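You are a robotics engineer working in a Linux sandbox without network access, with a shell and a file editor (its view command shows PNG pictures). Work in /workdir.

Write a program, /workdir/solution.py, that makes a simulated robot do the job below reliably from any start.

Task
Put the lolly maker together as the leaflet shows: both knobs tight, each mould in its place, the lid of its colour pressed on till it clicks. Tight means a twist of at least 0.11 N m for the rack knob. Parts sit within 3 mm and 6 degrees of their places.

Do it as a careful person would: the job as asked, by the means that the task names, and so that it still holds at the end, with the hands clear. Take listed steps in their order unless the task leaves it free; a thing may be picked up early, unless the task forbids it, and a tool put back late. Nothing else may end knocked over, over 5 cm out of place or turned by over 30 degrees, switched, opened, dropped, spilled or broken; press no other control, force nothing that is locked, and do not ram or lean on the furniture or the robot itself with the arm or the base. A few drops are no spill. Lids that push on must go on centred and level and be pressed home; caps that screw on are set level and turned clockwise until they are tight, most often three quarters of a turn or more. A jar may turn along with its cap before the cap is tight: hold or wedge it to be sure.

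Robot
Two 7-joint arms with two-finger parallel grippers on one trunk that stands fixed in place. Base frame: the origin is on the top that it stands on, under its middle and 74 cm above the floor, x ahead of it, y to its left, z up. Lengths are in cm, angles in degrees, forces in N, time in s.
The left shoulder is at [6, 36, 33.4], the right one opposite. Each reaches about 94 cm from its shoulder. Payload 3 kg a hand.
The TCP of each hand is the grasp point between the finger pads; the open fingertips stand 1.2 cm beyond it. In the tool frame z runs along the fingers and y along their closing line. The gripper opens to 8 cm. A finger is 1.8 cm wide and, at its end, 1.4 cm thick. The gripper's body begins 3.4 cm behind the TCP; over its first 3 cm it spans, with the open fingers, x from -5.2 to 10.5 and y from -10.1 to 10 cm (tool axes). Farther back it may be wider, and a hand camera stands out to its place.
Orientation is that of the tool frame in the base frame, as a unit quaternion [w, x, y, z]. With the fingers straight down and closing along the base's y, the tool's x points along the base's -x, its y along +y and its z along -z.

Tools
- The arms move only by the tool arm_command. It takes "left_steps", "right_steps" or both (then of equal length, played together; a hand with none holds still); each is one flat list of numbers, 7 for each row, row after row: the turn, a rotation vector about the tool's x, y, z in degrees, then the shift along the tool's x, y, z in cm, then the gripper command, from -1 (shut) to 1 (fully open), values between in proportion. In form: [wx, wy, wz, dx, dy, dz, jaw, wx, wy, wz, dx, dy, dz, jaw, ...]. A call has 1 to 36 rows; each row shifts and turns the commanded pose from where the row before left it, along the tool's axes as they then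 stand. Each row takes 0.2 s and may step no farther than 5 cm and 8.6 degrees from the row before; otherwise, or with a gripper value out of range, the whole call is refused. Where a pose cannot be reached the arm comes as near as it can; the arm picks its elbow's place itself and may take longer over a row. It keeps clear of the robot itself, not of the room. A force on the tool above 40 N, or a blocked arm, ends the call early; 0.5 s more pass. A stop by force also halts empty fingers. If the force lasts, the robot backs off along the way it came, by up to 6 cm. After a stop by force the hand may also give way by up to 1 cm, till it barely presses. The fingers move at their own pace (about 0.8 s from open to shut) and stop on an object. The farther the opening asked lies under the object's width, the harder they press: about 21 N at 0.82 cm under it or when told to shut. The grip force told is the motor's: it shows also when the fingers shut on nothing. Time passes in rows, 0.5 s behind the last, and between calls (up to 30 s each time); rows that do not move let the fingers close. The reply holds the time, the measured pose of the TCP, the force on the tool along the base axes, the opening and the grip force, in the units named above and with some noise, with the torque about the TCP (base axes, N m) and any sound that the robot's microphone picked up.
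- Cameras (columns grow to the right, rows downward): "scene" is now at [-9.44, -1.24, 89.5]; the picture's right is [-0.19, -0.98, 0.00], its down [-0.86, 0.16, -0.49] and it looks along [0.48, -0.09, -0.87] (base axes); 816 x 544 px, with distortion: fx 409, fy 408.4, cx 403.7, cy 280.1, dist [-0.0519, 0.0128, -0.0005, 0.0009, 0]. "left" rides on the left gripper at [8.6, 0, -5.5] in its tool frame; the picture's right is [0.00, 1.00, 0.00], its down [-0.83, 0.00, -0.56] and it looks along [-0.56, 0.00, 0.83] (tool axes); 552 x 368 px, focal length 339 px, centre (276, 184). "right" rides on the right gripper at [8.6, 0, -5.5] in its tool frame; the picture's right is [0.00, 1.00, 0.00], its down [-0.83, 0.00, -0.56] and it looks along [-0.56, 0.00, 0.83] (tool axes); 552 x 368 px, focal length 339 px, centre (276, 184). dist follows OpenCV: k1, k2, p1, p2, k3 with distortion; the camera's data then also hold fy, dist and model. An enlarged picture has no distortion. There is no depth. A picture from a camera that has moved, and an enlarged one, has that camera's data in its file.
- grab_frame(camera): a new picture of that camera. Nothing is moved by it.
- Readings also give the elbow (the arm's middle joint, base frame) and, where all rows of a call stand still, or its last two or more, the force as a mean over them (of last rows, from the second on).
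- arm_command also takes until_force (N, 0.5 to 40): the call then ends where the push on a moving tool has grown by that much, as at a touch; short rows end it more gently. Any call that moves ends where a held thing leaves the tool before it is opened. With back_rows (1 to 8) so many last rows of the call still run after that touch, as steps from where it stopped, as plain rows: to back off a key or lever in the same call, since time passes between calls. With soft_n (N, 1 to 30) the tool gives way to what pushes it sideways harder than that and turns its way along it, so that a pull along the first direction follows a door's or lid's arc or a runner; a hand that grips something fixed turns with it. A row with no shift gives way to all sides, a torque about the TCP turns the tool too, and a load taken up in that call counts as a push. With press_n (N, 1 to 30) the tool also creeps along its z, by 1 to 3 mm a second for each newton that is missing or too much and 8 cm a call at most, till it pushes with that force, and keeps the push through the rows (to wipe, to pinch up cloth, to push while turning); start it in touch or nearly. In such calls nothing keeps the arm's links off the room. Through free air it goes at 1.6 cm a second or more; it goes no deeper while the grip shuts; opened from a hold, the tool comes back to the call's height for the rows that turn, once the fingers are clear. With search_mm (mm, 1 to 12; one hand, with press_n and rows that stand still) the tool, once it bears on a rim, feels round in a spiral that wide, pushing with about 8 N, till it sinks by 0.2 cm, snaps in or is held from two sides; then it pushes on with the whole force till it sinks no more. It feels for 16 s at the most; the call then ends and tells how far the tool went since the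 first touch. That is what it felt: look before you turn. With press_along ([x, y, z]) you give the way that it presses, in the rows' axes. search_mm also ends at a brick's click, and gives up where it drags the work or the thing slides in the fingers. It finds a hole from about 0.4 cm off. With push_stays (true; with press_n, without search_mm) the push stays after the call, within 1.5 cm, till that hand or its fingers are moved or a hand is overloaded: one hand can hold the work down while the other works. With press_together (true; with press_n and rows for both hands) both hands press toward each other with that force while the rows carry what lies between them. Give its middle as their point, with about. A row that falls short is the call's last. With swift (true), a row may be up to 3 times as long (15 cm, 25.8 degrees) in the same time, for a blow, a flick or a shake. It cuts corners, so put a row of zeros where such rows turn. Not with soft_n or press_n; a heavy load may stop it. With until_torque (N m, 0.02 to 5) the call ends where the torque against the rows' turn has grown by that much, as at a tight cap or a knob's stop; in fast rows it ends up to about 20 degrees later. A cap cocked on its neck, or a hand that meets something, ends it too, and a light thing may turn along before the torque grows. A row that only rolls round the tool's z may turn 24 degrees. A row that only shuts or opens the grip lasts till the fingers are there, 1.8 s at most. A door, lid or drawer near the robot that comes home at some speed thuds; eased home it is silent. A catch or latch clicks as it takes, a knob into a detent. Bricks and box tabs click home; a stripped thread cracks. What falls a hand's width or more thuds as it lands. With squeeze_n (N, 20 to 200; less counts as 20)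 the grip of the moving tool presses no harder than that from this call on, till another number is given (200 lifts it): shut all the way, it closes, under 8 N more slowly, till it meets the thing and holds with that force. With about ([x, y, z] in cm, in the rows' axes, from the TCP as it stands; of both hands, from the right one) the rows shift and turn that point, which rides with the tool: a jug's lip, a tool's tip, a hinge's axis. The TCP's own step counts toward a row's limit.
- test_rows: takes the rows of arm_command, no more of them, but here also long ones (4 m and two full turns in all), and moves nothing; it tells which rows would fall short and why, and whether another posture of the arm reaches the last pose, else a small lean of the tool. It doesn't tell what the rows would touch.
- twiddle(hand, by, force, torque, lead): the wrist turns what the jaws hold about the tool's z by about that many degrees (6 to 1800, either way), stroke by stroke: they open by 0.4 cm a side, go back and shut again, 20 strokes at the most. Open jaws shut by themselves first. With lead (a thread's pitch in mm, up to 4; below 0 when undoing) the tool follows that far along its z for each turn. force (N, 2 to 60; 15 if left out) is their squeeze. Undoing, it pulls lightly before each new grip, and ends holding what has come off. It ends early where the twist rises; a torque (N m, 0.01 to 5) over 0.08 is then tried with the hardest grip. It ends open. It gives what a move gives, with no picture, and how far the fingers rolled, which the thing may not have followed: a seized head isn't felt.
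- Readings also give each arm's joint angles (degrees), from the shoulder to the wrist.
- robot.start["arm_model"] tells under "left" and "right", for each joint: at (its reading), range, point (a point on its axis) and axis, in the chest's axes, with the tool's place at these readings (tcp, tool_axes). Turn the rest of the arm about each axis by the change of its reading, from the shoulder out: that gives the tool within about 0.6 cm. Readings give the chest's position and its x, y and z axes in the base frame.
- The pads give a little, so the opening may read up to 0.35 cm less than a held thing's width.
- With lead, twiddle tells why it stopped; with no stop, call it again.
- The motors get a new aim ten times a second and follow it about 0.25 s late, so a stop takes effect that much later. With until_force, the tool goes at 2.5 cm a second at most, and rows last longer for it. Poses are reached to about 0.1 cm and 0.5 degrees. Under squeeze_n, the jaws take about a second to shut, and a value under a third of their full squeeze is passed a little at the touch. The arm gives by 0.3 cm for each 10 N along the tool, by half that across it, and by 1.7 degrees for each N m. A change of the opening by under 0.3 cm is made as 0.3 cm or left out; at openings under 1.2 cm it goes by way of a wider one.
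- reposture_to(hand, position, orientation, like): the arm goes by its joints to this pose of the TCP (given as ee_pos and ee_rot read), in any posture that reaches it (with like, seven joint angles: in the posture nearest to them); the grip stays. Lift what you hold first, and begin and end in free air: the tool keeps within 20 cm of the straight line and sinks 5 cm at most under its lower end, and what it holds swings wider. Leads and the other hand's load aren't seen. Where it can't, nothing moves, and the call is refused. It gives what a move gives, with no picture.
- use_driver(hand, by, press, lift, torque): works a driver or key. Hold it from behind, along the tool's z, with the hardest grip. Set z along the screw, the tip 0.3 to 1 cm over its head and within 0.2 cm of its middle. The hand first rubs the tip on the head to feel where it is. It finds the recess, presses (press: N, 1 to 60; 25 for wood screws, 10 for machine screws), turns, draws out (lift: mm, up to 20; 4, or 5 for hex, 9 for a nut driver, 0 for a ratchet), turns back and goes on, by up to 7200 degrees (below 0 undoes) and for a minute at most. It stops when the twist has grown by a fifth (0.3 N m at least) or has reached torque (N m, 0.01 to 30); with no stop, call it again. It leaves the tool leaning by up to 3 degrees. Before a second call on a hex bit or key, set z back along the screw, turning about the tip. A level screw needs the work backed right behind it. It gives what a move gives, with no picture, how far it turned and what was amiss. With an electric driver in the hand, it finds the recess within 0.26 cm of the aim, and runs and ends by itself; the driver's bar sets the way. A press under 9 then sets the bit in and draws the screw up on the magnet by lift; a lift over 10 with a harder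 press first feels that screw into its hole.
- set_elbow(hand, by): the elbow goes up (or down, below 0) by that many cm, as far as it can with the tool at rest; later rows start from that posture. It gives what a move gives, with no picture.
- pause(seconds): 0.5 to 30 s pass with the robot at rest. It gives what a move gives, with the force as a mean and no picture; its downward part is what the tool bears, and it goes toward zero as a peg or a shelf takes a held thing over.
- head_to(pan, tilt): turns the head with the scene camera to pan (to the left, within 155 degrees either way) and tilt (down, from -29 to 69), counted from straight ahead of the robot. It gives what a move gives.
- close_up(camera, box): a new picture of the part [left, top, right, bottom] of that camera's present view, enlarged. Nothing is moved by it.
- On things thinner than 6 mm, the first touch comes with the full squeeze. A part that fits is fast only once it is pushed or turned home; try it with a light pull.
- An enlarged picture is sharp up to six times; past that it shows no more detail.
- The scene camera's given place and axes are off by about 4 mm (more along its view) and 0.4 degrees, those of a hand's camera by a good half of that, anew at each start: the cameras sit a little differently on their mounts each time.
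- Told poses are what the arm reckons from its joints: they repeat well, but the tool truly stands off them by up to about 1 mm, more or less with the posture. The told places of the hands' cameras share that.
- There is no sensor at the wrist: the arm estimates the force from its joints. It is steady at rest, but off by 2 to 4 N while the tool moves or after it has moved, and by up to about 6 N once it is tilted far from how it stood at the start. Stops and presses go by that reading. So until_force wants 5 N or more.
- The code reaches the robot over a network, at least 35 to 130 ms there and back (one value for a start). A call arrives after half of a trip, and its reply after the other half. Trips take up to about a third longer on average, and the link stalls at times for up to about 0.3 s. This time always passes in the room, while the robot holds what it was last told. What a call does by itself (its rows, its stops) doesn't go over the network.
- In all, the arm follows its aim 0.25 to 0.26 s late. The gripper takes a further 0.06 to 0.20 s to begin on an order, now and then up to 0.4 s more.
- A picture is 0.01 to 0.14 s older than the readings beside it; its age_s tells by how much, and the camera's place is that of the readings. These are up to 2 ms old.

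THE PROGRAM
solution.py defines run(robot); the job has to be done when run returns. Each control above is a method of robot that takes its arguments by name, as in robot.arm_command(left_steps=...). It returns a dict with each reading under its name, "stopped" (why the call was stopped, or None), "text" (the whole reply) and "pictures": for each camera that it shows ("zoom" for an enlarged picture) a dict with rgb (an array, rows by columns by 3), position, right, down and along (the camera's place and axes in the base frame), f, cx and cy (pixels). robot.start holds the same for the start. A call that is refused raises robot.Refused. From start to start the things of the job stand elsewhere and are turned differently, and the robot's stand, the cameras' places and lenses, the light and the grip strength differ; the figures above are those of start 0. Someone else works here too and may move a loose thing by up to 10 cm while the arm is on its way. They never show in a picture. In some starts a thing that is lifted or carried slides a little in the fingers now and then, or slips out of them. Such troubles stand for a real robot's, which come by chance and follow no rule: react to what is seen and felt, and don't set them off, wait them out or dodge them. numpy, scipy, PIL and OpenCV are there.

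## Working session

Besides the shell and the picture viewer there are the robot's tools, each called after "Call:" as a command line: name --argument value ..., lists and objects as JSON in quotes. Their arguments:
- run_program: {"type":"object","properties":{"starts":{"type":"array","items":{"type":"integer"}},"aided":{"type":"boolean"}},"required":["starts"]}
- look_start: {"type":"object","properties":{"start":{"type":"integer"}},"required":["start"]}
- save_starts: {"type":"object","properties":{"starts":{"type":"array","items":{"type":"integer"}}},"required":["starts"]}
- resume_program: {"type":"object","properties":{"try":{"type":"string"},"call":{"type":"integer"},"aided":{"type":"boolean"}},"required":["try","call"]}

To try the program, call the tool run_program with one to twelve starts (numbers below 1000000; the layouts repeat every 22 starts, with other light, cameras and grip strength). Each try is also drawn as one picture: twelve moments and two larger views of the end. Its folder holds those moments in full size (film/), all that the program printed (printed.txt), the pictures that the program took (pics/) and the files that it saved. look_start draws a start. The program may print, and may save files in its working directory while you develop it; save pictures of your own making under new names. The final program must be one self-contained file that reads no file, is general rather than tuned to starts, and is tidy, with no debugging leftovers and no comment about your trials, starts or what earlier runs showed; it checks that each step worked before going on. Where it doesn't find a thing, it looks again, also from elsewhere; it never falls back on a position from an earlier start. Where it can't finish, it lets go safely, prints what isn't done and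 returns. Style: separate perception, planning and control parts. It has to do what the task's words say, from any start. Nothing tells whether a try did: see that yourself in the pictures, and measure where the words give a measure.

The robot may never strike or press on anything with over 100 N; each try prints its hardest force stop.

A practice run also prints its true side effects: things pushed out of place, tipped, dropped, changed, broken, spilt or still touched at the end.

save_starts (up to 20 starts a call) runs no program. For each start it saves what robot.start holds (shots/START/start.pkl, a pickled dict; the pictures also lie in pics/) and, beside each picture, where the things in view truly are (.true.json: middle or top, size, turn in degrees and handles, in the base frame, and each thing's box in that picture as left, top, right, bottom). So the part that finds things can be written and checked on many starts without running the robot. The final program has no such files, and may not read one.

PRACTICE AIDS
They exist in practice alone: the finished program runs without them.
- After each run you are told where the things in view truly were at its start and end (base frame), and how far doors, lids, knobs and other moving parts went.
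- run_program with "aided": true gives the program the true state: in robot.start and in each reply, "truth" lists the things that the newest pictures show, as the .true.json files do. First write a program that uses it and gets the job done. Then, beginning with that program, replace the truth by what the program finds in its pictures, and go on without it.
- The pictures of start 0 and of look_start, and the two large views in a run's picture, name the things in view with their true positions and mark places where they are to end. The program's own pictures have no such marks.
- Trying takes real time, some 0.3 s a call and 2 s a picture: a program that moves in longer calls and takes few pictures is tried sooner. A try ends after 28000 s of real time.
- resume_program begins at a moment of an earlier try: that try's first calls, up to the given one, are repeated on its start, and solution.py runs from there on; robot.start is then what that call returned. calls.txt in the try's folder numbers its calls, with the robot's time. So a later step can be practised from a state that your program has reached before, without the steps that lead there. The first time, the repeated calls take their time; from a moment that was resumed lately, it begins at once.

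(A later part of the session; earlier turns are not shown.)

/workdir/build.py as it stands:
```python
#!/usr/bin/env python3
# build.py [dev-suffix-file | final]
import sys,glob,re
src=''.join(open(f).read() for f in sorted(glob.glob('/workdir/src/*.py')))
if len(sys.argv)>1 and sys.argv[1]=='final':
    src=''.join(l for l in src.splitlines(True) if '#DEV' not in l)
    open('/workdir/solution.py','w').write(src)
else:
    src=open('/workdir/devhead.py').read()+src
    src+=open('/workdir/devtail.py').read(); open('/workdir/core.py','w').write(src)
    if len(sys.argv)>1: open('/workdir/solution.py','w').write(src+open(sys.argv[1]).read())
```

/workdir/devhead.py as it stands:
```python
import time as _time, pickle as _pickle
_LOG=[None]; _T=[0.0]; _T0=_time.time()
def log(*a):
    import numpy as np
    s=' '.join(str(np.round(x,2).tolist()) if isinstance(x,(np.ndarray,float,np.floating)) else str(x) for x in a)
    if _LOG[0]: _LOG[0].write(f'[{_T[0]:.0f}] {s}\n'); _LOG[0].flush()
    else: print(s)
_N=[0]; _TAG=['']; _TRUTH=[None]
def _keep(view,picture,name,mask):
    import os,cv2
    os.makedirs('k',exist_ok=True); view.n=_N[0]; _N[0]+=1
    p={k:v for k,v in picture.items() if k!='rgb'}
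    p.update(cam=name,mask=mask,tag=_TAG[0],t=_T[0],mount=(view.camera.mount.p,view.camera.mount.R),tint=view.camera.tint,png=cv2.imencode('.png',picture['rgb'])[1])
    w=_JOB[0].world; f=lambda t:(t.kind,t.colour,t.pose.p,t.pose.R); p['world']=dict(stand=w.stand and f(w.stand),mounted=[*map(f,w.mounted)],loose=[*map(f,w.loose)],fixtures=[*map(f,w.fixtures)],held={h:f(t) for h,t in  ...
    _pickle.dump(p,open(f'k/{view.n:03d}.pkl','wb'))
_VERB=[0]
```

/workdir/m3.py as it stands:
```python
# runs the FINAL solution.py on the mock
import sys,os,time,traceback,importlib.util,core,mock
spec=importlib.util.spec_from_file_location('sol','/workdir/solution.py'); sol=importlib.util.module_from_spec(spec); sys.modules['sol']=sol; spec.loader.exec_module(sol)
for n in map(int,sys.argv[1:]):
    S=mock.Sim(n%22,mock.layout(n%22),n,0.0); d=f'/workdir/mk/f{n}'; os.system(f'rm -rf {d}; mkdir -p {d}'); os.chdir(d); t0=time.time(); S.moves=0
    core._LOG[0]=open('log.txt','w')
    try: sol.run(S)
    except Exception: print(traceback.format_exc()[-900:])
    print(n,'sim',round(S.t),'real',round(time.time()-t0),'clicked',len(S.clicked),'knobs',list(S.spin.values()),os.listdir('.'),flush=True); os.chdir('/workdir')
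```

```bash
cd /workdir && ./build.py && ./build.py final && awk 'length>120' solution.py; grep -c "DEV\|_TAG" solution.py; diff final_v2.py solution.py; cp solution.py final_v3.py; (OMP_NUM_THREADS=1 python m3.py 16 > o1.txt 2>&1 & OMP_NUM_THREADS=1 python m3.py 17 > o2.txt 2>&1; wait); tail -n 8 o1.txt o2.txt
```

```text
0
1674,1677c1674,1682
<         rolls = (0, 180) if held.kind == "rack" else range(0, 360, 10)
<         spares = (1.5,) if held.kind == "rack" else (1.4, 0.8)
<         choices = [(tool_for(held, self.world.stand.pose @ seat @ flat_pose(0, 0, 0, roll)), width + spare,
<                     spares[0] - spare) for roll in rolls for spare in spares]
---
>         target = self.world.stand.pose @ seat
>         if held.kind == "rack":    # it fits either way round, but is better not swung about
>             lies = without.pose if without else self.arms.pose(hand) @ held.pose
>             near = 180 * (lies.R[:, 0] @ target.R[:, 0] < 0)
>             ways = [(near, 1.5, 0.0), (near + 180, 1.5, 6.0)]
>         else:
>             ways = [(roll, spare, 1.4 - spare) for roll in range(0, 360, 10) for spare in (1.4, 0.8)]
>         choices = [(tool_for(held, target @ flat_pose(0, 0, 0, roll)), width + spare, cost)
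>                    for roll, spare, cost in ways]
==> o1.txt <==
The lolly maker is put together.
16 sim 1084 real 206 clicked 6 knobs [2000, 2000] ['log.txt']

==> o2.txt <==
The lolly maker is put together.
17 sim 1097 real 208 clicked 6 knobs [2000, 2000] ['log.txt']
```

Call:
run_program --starts '[262,263,264,265,266,267,268]' --aided false

```text
start 262: the program ran to its end; ended at 1112 s after 604 calls; force stops 0; side effects: none; picture: runs/055_start262/film.png
truly, at the start (base frame, cm): lolly stand middle [42.4, 6.4, 3.0], turned 61.0 degrees; mould rack middle [19.4, -14.7, 2.2], turned 52.0 degrees; red lolly mould middle [26.1, -21.6, 4.1], turned 52.0 degrees; yellow lolly mould middle [58.3, -6.2, 3.3], turned 53.0 degrees; green lolly mould middle [33.0, -27.6, 4.1], turned -122.0 degrees; green lolly mould middle [39.2, -14.9, 4.1], turned -137.0 degrees; red lolly mould middle [51.4, -20.9, 3.3], turned -52.0 degrees; yellow lolly mould middle [30.6, -15.9, 4.1], turned 52.0 degrees; rack knob middle [82.0, 12.9, 0.8], turned 109.0 degrees; rack knob middle [90.4, 18.6, 0.8], turned -105.0 degrees; red lolly lid middle [71.4, 22.6, 5.5], turned 45.0 degrees; yellow lolly lid middle [63.3, 18.0, 5.4], turned -139.0 degrees; green lolly lid middle [71.4, 33.2, 5.5], turned 45.0 degrees; green lolly lid middle [83.5, 32.7, 2.2], turned -68.0 degrees; red lolly lid middle [66.1, 27.9, 5.5], turned 45.0 degrees; yellow lolly lid middle [76.7, 27.9, 5.5], turned 45.0 degrees
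truly, at the end (base frame, cm): lolly stand middle [43.0, 6.1, 3.0], turned 57.0 degrees; mould rack middle [43.0, 6.1, 4.4], turned 57.0 degrees; red lolly mould middle [26.1, -21.6, 4.1], turned 52.0 degrees; yellow lolly mould middle [58.3, -6.2, 3.3], turned 53.0 degrees; green lolly mould middle [33.0, -27.6, 4.1], turned -122.0 degrees; green lolly mould middle [39.2, -14.9, 4.1], turned -137.0 degrees; red lolly mould middle [51.4, -20.9, 3.3], turned -52.0 degrees; yellow lolly mould middle [30.6, -15.9, 4.1], turned 52.0 degrees; rack knob middle [37.1, -2.9, 5.5], turned -167.0 degrees; rack knob middle [90.4, 18.6, 0.8], turned -105.0 degrees; red lolly lid middle [71.4, 22.6, 5.5], turned 45.0 degrees; yellow lolly lid middle [63.3, 18.0, 5.4], turned -139.0 degrees; green lolly lid middle [71.4, 33.2, 5.5], turned 45.0 degrees; green lolly lid middle [55.3, 40.1, 2.3], turned -153.0 degrees; red lolly lid middle [66.1, 27.9, 5.5], turned 45.0 degrees; yellow lolly lid middle [62.4, 4.6, 4.1], turned 36.0 degrees
Trouble with the right knob: no knob for it is to be got at.
Trouble with the right knob: no knob for it is to be got at.
Trouble with the right knob: no knob for it is to be got at.
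Trouble with the right knob: no knob for it is to be got at.
Trouble with the right knob: no knob for it is to be got at.
Trouble with the right knob: no knob for it is to be got at.
Trouble with the right knob: no knob for it is to be got at.
Trouble with the right knob: no knob for it is to be got at.
Trouble with the right knob: no knob for it is to be got at.
Not done: the right knob, the red mould at the back left, the yellow mould at the back middle, the green mould at the back right, the green mould at the front left, the red mould at the front middle, the yellow mould at the front right, the red lid at the back left, the yellow lid at the back middle, the green lid at the back right, the green lid at the front left, the red lid at the front middle, the yellow lid at the front right.

start 263: the program ran to its end; ended at 1523 s after 1107 calls; force stops 0; side effects: none; picture: runs/055_start263/film.png
truly, at the start (base frame, cm): lolly stand middle [43.6, 6.5, 3.0], turned 35.0 degrees; mould rack middle [20.6, -17.0, 2.2], turned 46.0 degrees; red lolly mould middle [26.6, -24.4, 4.1], turned 46.0 degrees; yellow lolly mould middle [51.3, -17.2, 3.3], turned 155.0 degrees; green lolly mould middle [19.8, -32.6, 4.1], turned -4.0 degrees; green lolly mould middle [55.5, -7.0, 3.3], turned 26.0 degrees; red lolly mould middle [26.8, -36.5, 4.1], turned 128.0 degrees; yellow lolly mould middle [32.9, -18.4, 4.1], turned 145.0 degrees; rack knob middle [80.1, 14.5, 1.6], turned 54.0 degrees; rack knob middle [72.0, 40.9, 1.6], turned -30.0 degrees; red lolly lid middle [72.5, 18.5, 3.1], turned 45.0 degrees; yellow lolly lid middle [59.6, 33.3, 1.8], turned 85.0 degrees; green lolly lid middle [71.4, 33.2, 5.5], turned 45.0 degrees;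 green lolly lid middle [61.9, 37.0, 2.3], turned -142.0 degrees; red lolly lid middle [66.1, 27.9, 5.5], turned 45.0 degrees; yellow lolly lid middle [76.7, 27.9, 5.5], turned 45.0 degrees
truly, at the end (base frame, cm): lolly stand middle [43.2, 6.4, 3.0], turned 34.0 degrees; mould rack middle [43.2, 6.4, 4.4], turned 35.0 degrees; red lolly mould middle [37.0, 5.7, 4.1], turned 60.0 degrees; yellow lolly mould middle [41.6, 8.8, 4.1], turned -162.0 degrees; green lolly mould middle [40.2, 0.9, 4.1], turned -57.0 degrees; green lolly mould middle [46.2, 12.0, 4.1], turned 31.0 degrees; red lolly mould middle [44.9, 4.1, 4.1], turned 69.0 degrees; yellow lolly mould middle [49.5, 7.3, 4.1], turned -113.0 degrees; rack knob middle [52.1, 12.5, 5.5], turned -79.0 degrees; rack knob middle [34.3, 0.3, 5.5], turned 47.0 degrees; red lolly lid middle [44.9, 4.1, 6.7], turned 61.0 degrees; yellow lolly lid middle [49.5, 7.3, 6.7], turned 163.0 degrees; green lolly lid middle [46.2, 12.0, 6.7], turned 8.0 degrees; green lolly lid middle [40.2, 0.9, 6.7], turned 48.0 degrees; red lolly lid middle [37.0, 5.7, 6.7], turned -34.0 degrees; yellow lolly lid middle [41.6, 8.8, 6.7], turned -13.0 degrees
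The lolly maker is put together.

start 264: the program ran to its end; ended at 1585 s after 1187 calls; force stops 0; side effects: none; picture: runs/055_start264/film.png
truly, at the start (base frame, cm): lolly stand middle [46.5, 0.4, 3.0], turned 40.0 degrees; mould rack middle [22.3, -17.3, 2.2], turned 45.0 degrees; red lolly mould middle [28.1, -24.9, 4.1], turned 45.0 degrees; yellow lolly mould middle [47.3, -14.2, 3.3], turned 116.0 degrees; green lolly mould middle [31.0, -35.1, 4.1], turned 155.0 degrees; green lolly mould middle [18.2, -7.6, 3.3], turned -63.0 degrees; red lolly mould middle [29.1, -42.7, 1.5], turned 43.0 degrees; yellow lolly mould middle [55.4, -11.6, 3.3], turned 75.0 degrees; rack knob middle [78.0, 12.1, 1.6], turned 1.0 degrees; rack knob middle [80.3, 17.8, 1.6], turned 35.0 degrees; red lolly lid middle [70.6, 22.3, 5.5], turned 47.0 degrees; yellow lolly lid middle [71.3, 1.1, 2.3], turned 147.0 degrees; green lolly lid middle [70.2, 32.9, 5.5], turned 47.0 degrees; green lolly lid middle [77.0, 33.0, 3.1], turned -106.0 degrees; red lolly lid middle [65.1, 27.3, 5.5], turned 47.0 degrees; yellow lolly lid middle [75.7, 27.8, 5.5], turned 47.0 degrees
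truly, at the end (base frame, cm): lolly stand middle [46.4, 0.4, 3.0], turned 39.0 degrees; mould rack middle [46.4, 0.4, 4.4], turned 39.0 degrees; red lolly mould middle [40.3, -0.8, 4.1], turned -7.0 degrees; yellow lolly mould middle [52.6, 1.8, 4.1], turned 11.0 degrees; green lolly mould middle [49.0, 6.2, 4.1], turned 151.0 degrees; green lolly mould middle [43.9, -5.3, 4.1], turned -82.0 degrees; red lolly mould middle [48.3, -1.9, 4.1], turned -89.0 degrees; yellow lolly mould middle [44.6, 2.7, 4.1], turned 110.0 degrees; rack knob middle [38.0, -6.3, 5.5], turned 86.0 degrees; rack knob middle [54.8, 7.2, 5.5], turned 1.0 degrees; red lolly lid middle [40.3, -0.8, 6.7], turned -129.0 degrees; yellow lolly lid middle [44.6, 2.7, 6.7], turned 118.0 degrees; green lolly lid middle [49.0, 6.2, 6.7], turned -2.0 degrees; green lolly lid middle [43.9, -5.3, 6.7], turned -141.0 degrees; red lolly lid middle [48.3, -1.9, 6.7], turned -10.0 degrees; yellow lolly lid middle [52.6, 1.8, 6.7], turned 54.0 degrees
Trouble with the yellow lid at the back middle: the yellow lid slipped out of the left hand.
Trouble with the yellow lid at the front right: no lid for it is to be found.
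Trouble with the yellow lid at the front right: no lid for it is to be found.
Looking from elsewhere: the left arm finds no way.
The lolly maker is put together.

start 265: the program ran to its end; ended at 1398 s after 1107 calls; force stops 0; side effects: none; picture: runs/055_start265/film.png
truly, at the start (base frame, cm): lolly stand middle [45.8, 3.1, 3.0], turned 54.0 degrees; mould rack middle [20.9, -16.0, 2.2], turned 46.0 degrees; red lolly mould middle [26.9, -23.4, 4.1], turned 46.0 degrees; yellow lolly mould middle [34.9, -26.2, 4.1], turned -125.0 degrees; green lolly mould middle [32.5, -37.0, 3.3], turned 146.0 degrees; green lolly mould middle [60.1, 0.1, 3.3], turned -100.0 degrees; red lolly mould middle [52.3, -17.5, 3.3], turned 140.0 degrees; yellow lolly mould middle [45.3, -20.7, 3.3], turned 8.0 degrees; rack knob middle [54.0, 29.0, 0.8], turned 47.0 degrees; rack knob middle [77.3, 10.5, 1.6], turned 119.0 degrees; red lolly lid middle [71.4, 22.6, 5.5], turned 45.0 degrees; yellow lolly lid middle [62.3, 34.6, 2.2], turned -39.0 degrees; green lolly lid middle [71.4, 33.2, 5.5], turned 45.0 degrees; green lolly lid middle [82.0, 39.4, 2.3], turned 51.0 degrees; red lolly lid middle [66.1, 27.9, 5.5], turned 45.0 degrees; yellow lolly lid middle [76.7, 27.9, 5.5], turned 45.0 degrees
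truly, at the end (base frame, cm): lolly stand middle [46.0, 3.0, 3.0], turned 52.0 degrees; mould rack middle [46.0, 3.1, 4.4], turned 53.0 degrees; red lolly mould middle [48.4, 1.3, 4.1], turned 58.0 degrees; yellow lolly mould middle [51.7, 5.8, 4.1], turned -3.0 degrees; green lolly mould middle [44.9, -3.2, 4.1], turned 127.0 degrees; green lolly mould middle [47.1, 9.3, 4.1], turned -106.0 degrees; red lolly mould middle [40.3, 0.4, 4.1], turned -121.0 degrees; yellow lolly mould middle [43.8, 4.8, 4.1], turned 67.0 degrees; rack knob middle [39.4, -5.5, 5.5], turned -172.0 degrees; rack knob middle [52.6, 11.6, 5.5], turned 59.0 degrees; red lolly lid middle [48.4, 1.3, 6.7], turned -1.0 degrees; yellow lolly lid middle [51.7, 5.8, 6.7], turned -18.0 degrees; green lolly lid middle [47.1, 9.3, 6.7], turned 6.0 degrees; green lolly lid middle [44.9, -3.2, 6.7], turned 114.0 degrees; red lolly lid middle [40.3, 0.4, 6.7], turned -99.0 degrees; yellow lolly lid middle [43.8, 4.8, 6.7], turned 10.0 degrees
Trouble with the red mould at the back left: the red mould does not sit in its place.
The lolly maker is put together.

start 266: the program ran to its end; ended at 1882 s after 1393 calls; force stops 0; side effects: none; picture: runs/055_start266/film.png
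truly, at the start (base frame, cm): lolly stand middle [45.2, 3.9, 3.0], turned 34.0 degrees; mould rack middle [22.3, -17.3, 2.2], turned 45.0 degrees; red lolly mould middle [28.1, -24.9, 4.1], turned 45.0 degrees; yellow lolly mould middle [59.6, -8.8, 3.3], turned -144.0 degrees; green lolly mould middle [43.4, -28.9, 3.3], turned 129.0 degrees; green lolly mould middle [37.5, -15.6, 4.1], turned -124.0 degrees; red lolly mould middle [24.9, -44.5, 3.3], turned 114.0 degrees; yellow lolly mould middle [49.5, -11.2, 3.3], turned -157.0 degrees; rack knob middle [70.3, 14.8, 1.6], turned 39.0 degrees; rack knob middle [86.8, 16.9, 0.8], turned -155.0 degrees; red lolly lid middle [71.4, 22.6, 5.5], turned 45.0 degrees; yellow lolly lid middle [56.8, 32.6, 2.3], turned 136.0 degrees; green lolly lid middle [71.4, 33.2, 5.5], turned 45.0 degrees; green lolly lid middle [66.0, 38.2, 2.2], turned -122.0 degrees; red lolly lid middle [66.1, 27.9, 5.5], turned 45.0 degrees; yellow lolly lid middle [76.7, 27.9, 5.5], turned 45.0 degrees
truly, at the end (base frame, cm): lolly stand middle [44.9, 4.0, 3.0], turned 31.0 degrees; mould rack middle [44.9, 4.1, 4.4], turned 31.0 degrees; red lolly mould middle [38.6, 3.7, 4.1], turned 37.0 degrees; yellow lolly mould middle [43.4, 6.5, 4.1], turned -115.0 degrees; green lolly mould middle [48.3, 9.5, 4.1], turned -128.0 degrees; green lolly mould middle [41.7, -1.3, 4.1], turned 20.0 degrees; red lolly mould middle [46.4, 1.6, 4.1], turned 5.0 degrees; yellow lolly mould middle [51.2, 4.6, 4.1], turned 112.0 degrees; rack knob middle [35.7, -1.6, 5.5], turned 68.0 degrees; rack knob middle [54.1, 9.6, 5.5], turned 19.0 degrees; red lolly lid middle [38.6, 3.7, 6.7], turned -108.0 degrees; yellow lolly lid middle [51.2, 4.6, 6.7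], turned -25.0 degrees; green lolly lid middle [41.7, -1.3, 6.7], turned -95.0 degrees; green lolly lid middle [48.3, 9.5, 6.7], turned -28.0 degrees; red lolly lid middle [46.4, 1.6, 6.7], turned -33.0 degrees; yellow lolly lid middle [43.4, 6.5, 6.7], turned -15.0 degrees
truly, parts that move: toy piano key C5 slides from 0 (shut) to 8 (open) mm: -0 at the start, -0 to -0 on the way, -0 at the end; toy piano key C5 sharp slides from 0 (shut) to 8 (open) mm: -0 at the start, -0 to -0 on the way, -0 at the end
Trouble with the left knob: the left hand has missed the knob.
Trouble with the green mould at the front left: no mould for it is to be found.
Trouble with the green mould at the front left: no mould for it is to be found.
Trouble with the green mould at the front left: the green mould is not where it was.
Trouble with the green mould at the front left: the green mould does not sit in its place.
Trouble with the green mould at the front left: the green lid is not where it was.
The lolly maker is put together.

start 267: the program ran to its end; ended at 1577 s after 1151 calls; force stops 0; side effects: none; picture: runs/055_start267/film.png
truly, at the start (base frame, cm): lolly stand middle [45.2, 4.8, 3.0], turned 57.0 degrees; mould rack middle [21.1, -19.1, 2.2], turned 44.0 degrees; red lolly mould middle [26.8, -26.7, 4.1], turned 44.0 degrees; yellow lolly mould middle [60.6, 2.4, 3.3], turned 13.0 degrees; green lolly mould middle [10.7, -14.1, 3.3], turned 139.0 degrees; green lolly mould middle [22.0, -4.5, 3.3], turned -125.0 degrees; red lolly mould middle [22.3, -36.5, 4.1], turned -171.0 degrees; yellow lolly mould middle [50.6, -15.3, 3.3], turned -46.0 degrees; rack knob middle [87.0, 24.4, 1.6], turned 104.0 degrees; rack knob middle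 [72.6, 6.0, 1.6], turned -116.0 degrees; red lolly lid middle [71.6, 16.5, 3.1], turned -130.0 degrees; yellow lolly lid middle [66.4, 12.0, 3.1], turned -42.0 degrees; green lolly lid middle [71.8, 32.4, 5.5], turned 42.0 degrees; green lolly lid middle [62.9, 39.2, 2.3], turned 92.0 degrees; red lolly lid middle [66.2, 27.3, 5.5], turned 42.0 degrees; yellow lolly lid middle [81.2, 24.0, 3.1], turned -46.0 degrees
truly, at the end (base frame, cm): lolly stand middle [45.0, 4.9, 3.0], turned 55.0 degrees; mould rack middle [45.1, 4.8, 4.4], turned 55.0 degrees; red lolly mould middle [39.5, 2.0, 4.1], turned 65.0 degrees; yellow lolly mould middle [42.7, 6.6, 4.1], turned -5.0 degrees; green lolly mould middle [44.3, -1.4, 4.1], turned 174.0 degrees; green lolly mould middle [45.8, 11.2, 4.1], turned -42.0 degrees; red lolly mould middle [47.5, 3.2, 4.1], turned -3.0 degrees; yellow lolly mould middle [50.7, 7.8, 4.1], turned -131.0 degrees; rack knob middle [51.2, 13.7, 5.5], turned -155.0 degrees; rack knob middle [38.8, -4.0, 5.5], turned -54.0 degrees; red lolly lid middle [47.5, 3.2, 6.7], turned -125.0 degrees; yellow lolly lid middle [42.7, 6.6, 6.7], turned 16.0 degrees; green lolly lid middle [45.8, 11.2, 6.7], turned -4.0 degrees; green lolly lid middle [44.3, -1.4, 6.7], turned -35.0 degrees; red lolly lid middle [39.5, 2.0, 6.7], turned -135.0 degrees; yellow lolly lid middle [50.7, 7.8, 6.7], turned -104.0 degrees
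Trouble with the rack: the rack slipped out of the left hand.
Trouble with the red mould at the front middle: the red mould is not where it was.
Trouble with the red lid at the back left: the red lid slipped out of the left hand.
The lolly maker is put together.

start 268: the program ran to its end; ended at 1374 s after 1065 calls; force stops 1, the hardest at 44 N; side effects: none; picture: runs/055_start268/film.png
truly, at the start (base frame, cm): lolly stand middle [42.9, 5.9, 3.0], turned 36.0 degrees; mould rack middle [22.5, -16.4, 2.2], turned 44.0 degrees; red lolly mould middle [28.3, -24.0, 4.1], turned 44.0 degrees; yellow lolly mould middle [56.7, 0.2, 3.3], turned -33.0 degrees; green lolly mould middle [19.3, -42.2, 1.5], turned 78.0 degrees; green lolly mould middle [35.5, -26.1, 4.1], turned 44.0 degrees; red lolly mould middle [54.6, -17.1, 3.3], turned 46.0 degrees; yellow lolly mould middle [40.4, -20.3, 4.1], turned -9.0 degrees; rack knob middle [76.8, 8.6, 1.2], turned 148.0 degrees; rack knob middle [86.4, 32.6, 0.8], turned -24.0 degrees; red lolly lid middle [71.2, 14.7, 3.1], turned -152.0 degrees; yellow lolly lid middle [80.7, 23.8, 3.0], turned 146.0 degrees; green lolly lid middle [71.4, 33.2, 5.5], turned 45.0 degrees; green lolly lid middle [70.0, 42.4, 2.3], turned -36.0 degrees; red lolly lid middle [66.1, 27.9, 5.5], turned 45.0 degrees; yellow lolly lid middle [76.7, 27.9, 5.5], turned 45.0 degrees
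truly, at the end (base frame, cm): lolly stand middle [42.8, 5.7, 3.0], turned 33.0 degrees; mould rack middle [42.8, 5.7, 4.4], turned 33.0 degrees; red lolly mould middle [44.5, 3.2, 4.1], turned 75.0 degrees; yellow lolly mould middle [41.2, 8.0, 4.1], turned 37.0 degrees; green lolly mould middle [39.7, 0.2, 4.1], turned -46.0 degrees; green lolly mould middle [46.0, 11.0, 4.1], turned 34.0 degrees; red lolly mould middle [36.5, 5.0, 4.1], turned 152.0 degrees; yellow lolly mould middle [49.1, 6.2, 4.1], turned 49.0 degrees; rack knob middle [51.9, 11.5, 5.5], turned -88.0 degrees; rack knob middle [33.7, -0.2, 5.5], turned 55.0 degrees; red lolly lid middle [44.5, 3.2, 6.7], turned -126.0 degrees; yellow lolly lid middle [49.1, 6.2, 6.7], turned -168.0 degrees; green lolly lid middle [46.0, 11.0, 6.7], turned 8.0 degrees; green lolly lid middle [39.7, 0.2, 6.7], turned 138.0 degrees; red lolly lid middle [36.5, 5.0, 6.7], turned -39.0 degrees; yellow lolly lid middle [41.2, 8.0, 6.7], turned -26.0 degrees
The lolly maker is put together.
```

```bash
cd /workdir; ls src; wc -l src/*; cat t57.py
```

```text
00_base.py
05_things.py
10_views.py
12_search.py
15_world.py
20_kin.py
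25_grips.py
30_control.py
32_motion.py
35_eyes.py
40_scout.py
45_handler.py
50_job.py
   221 src/00_base.py
    76 src/05_things.py
   336 src/10_views.py
   494 src/12_search.py
    41 src/15_world.py
   262 src/20_kin.py
   365 src/25_grips.py
   124 src/30_control.py
    64 src/32_motion.py
    41 src/35_eyes.py
   295 src/40_scout.py
   380 src/45_handler.py
   193 src/50_job.py
  2892 total
import core,mock,sys,time,os
from core import *
def setup(n):
    S=mock.Sim(n,mock.layout(n),n,0); os.makedirs('/workdir/mk/t',exist_ok=True); os.chdir('/workdir/mk/t'); core._LOG[0]=open('log.txt','w')
    job=Job(S); core._JOB[0]=job; w=job.world; w.table=Table(job.scout.overview()); os.chdir('/workdir')
    g=lambda *k:[t for t in S.things if t.kind in k]
    w.leaflet,w.stand,w.ceiling=g('leaflet')[0],g('stand')[0],CLUTTER_TOP
    w.keep_out=[*w.table.beyond(w.leaflet.pose.R[:,1]),LEAFLET_GUARD.moved(w.leaflet.pose)]
    w.fixtures=g('tray','holders','rests'); w.loose=[]
    return S,job,w
if __name__=='__main__':
    S,job,w=setup(int(sys.argv[1])); print({t.kind for t in S.things})
    for kind in ('mould','lid'):
        seen=set()
        for grip in GRIPS[kind]:
            if grip.use!=PASS or grip.lean in seen or abs(grip.lean)<125: continue
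            seen.add(grip.lean); out=[]
            for h in HANDS:
                w.held={h:Thing(kind,'green',grip.holds)}; q=job.planner.meeting(h)
                out.append(None if q is None else (job.arms.chains[h].pose(q).p.round(),round(180-job.arms.chains[h].pose(q).tilt)))
            print(kind,grip.lean,out,flush=True)
```

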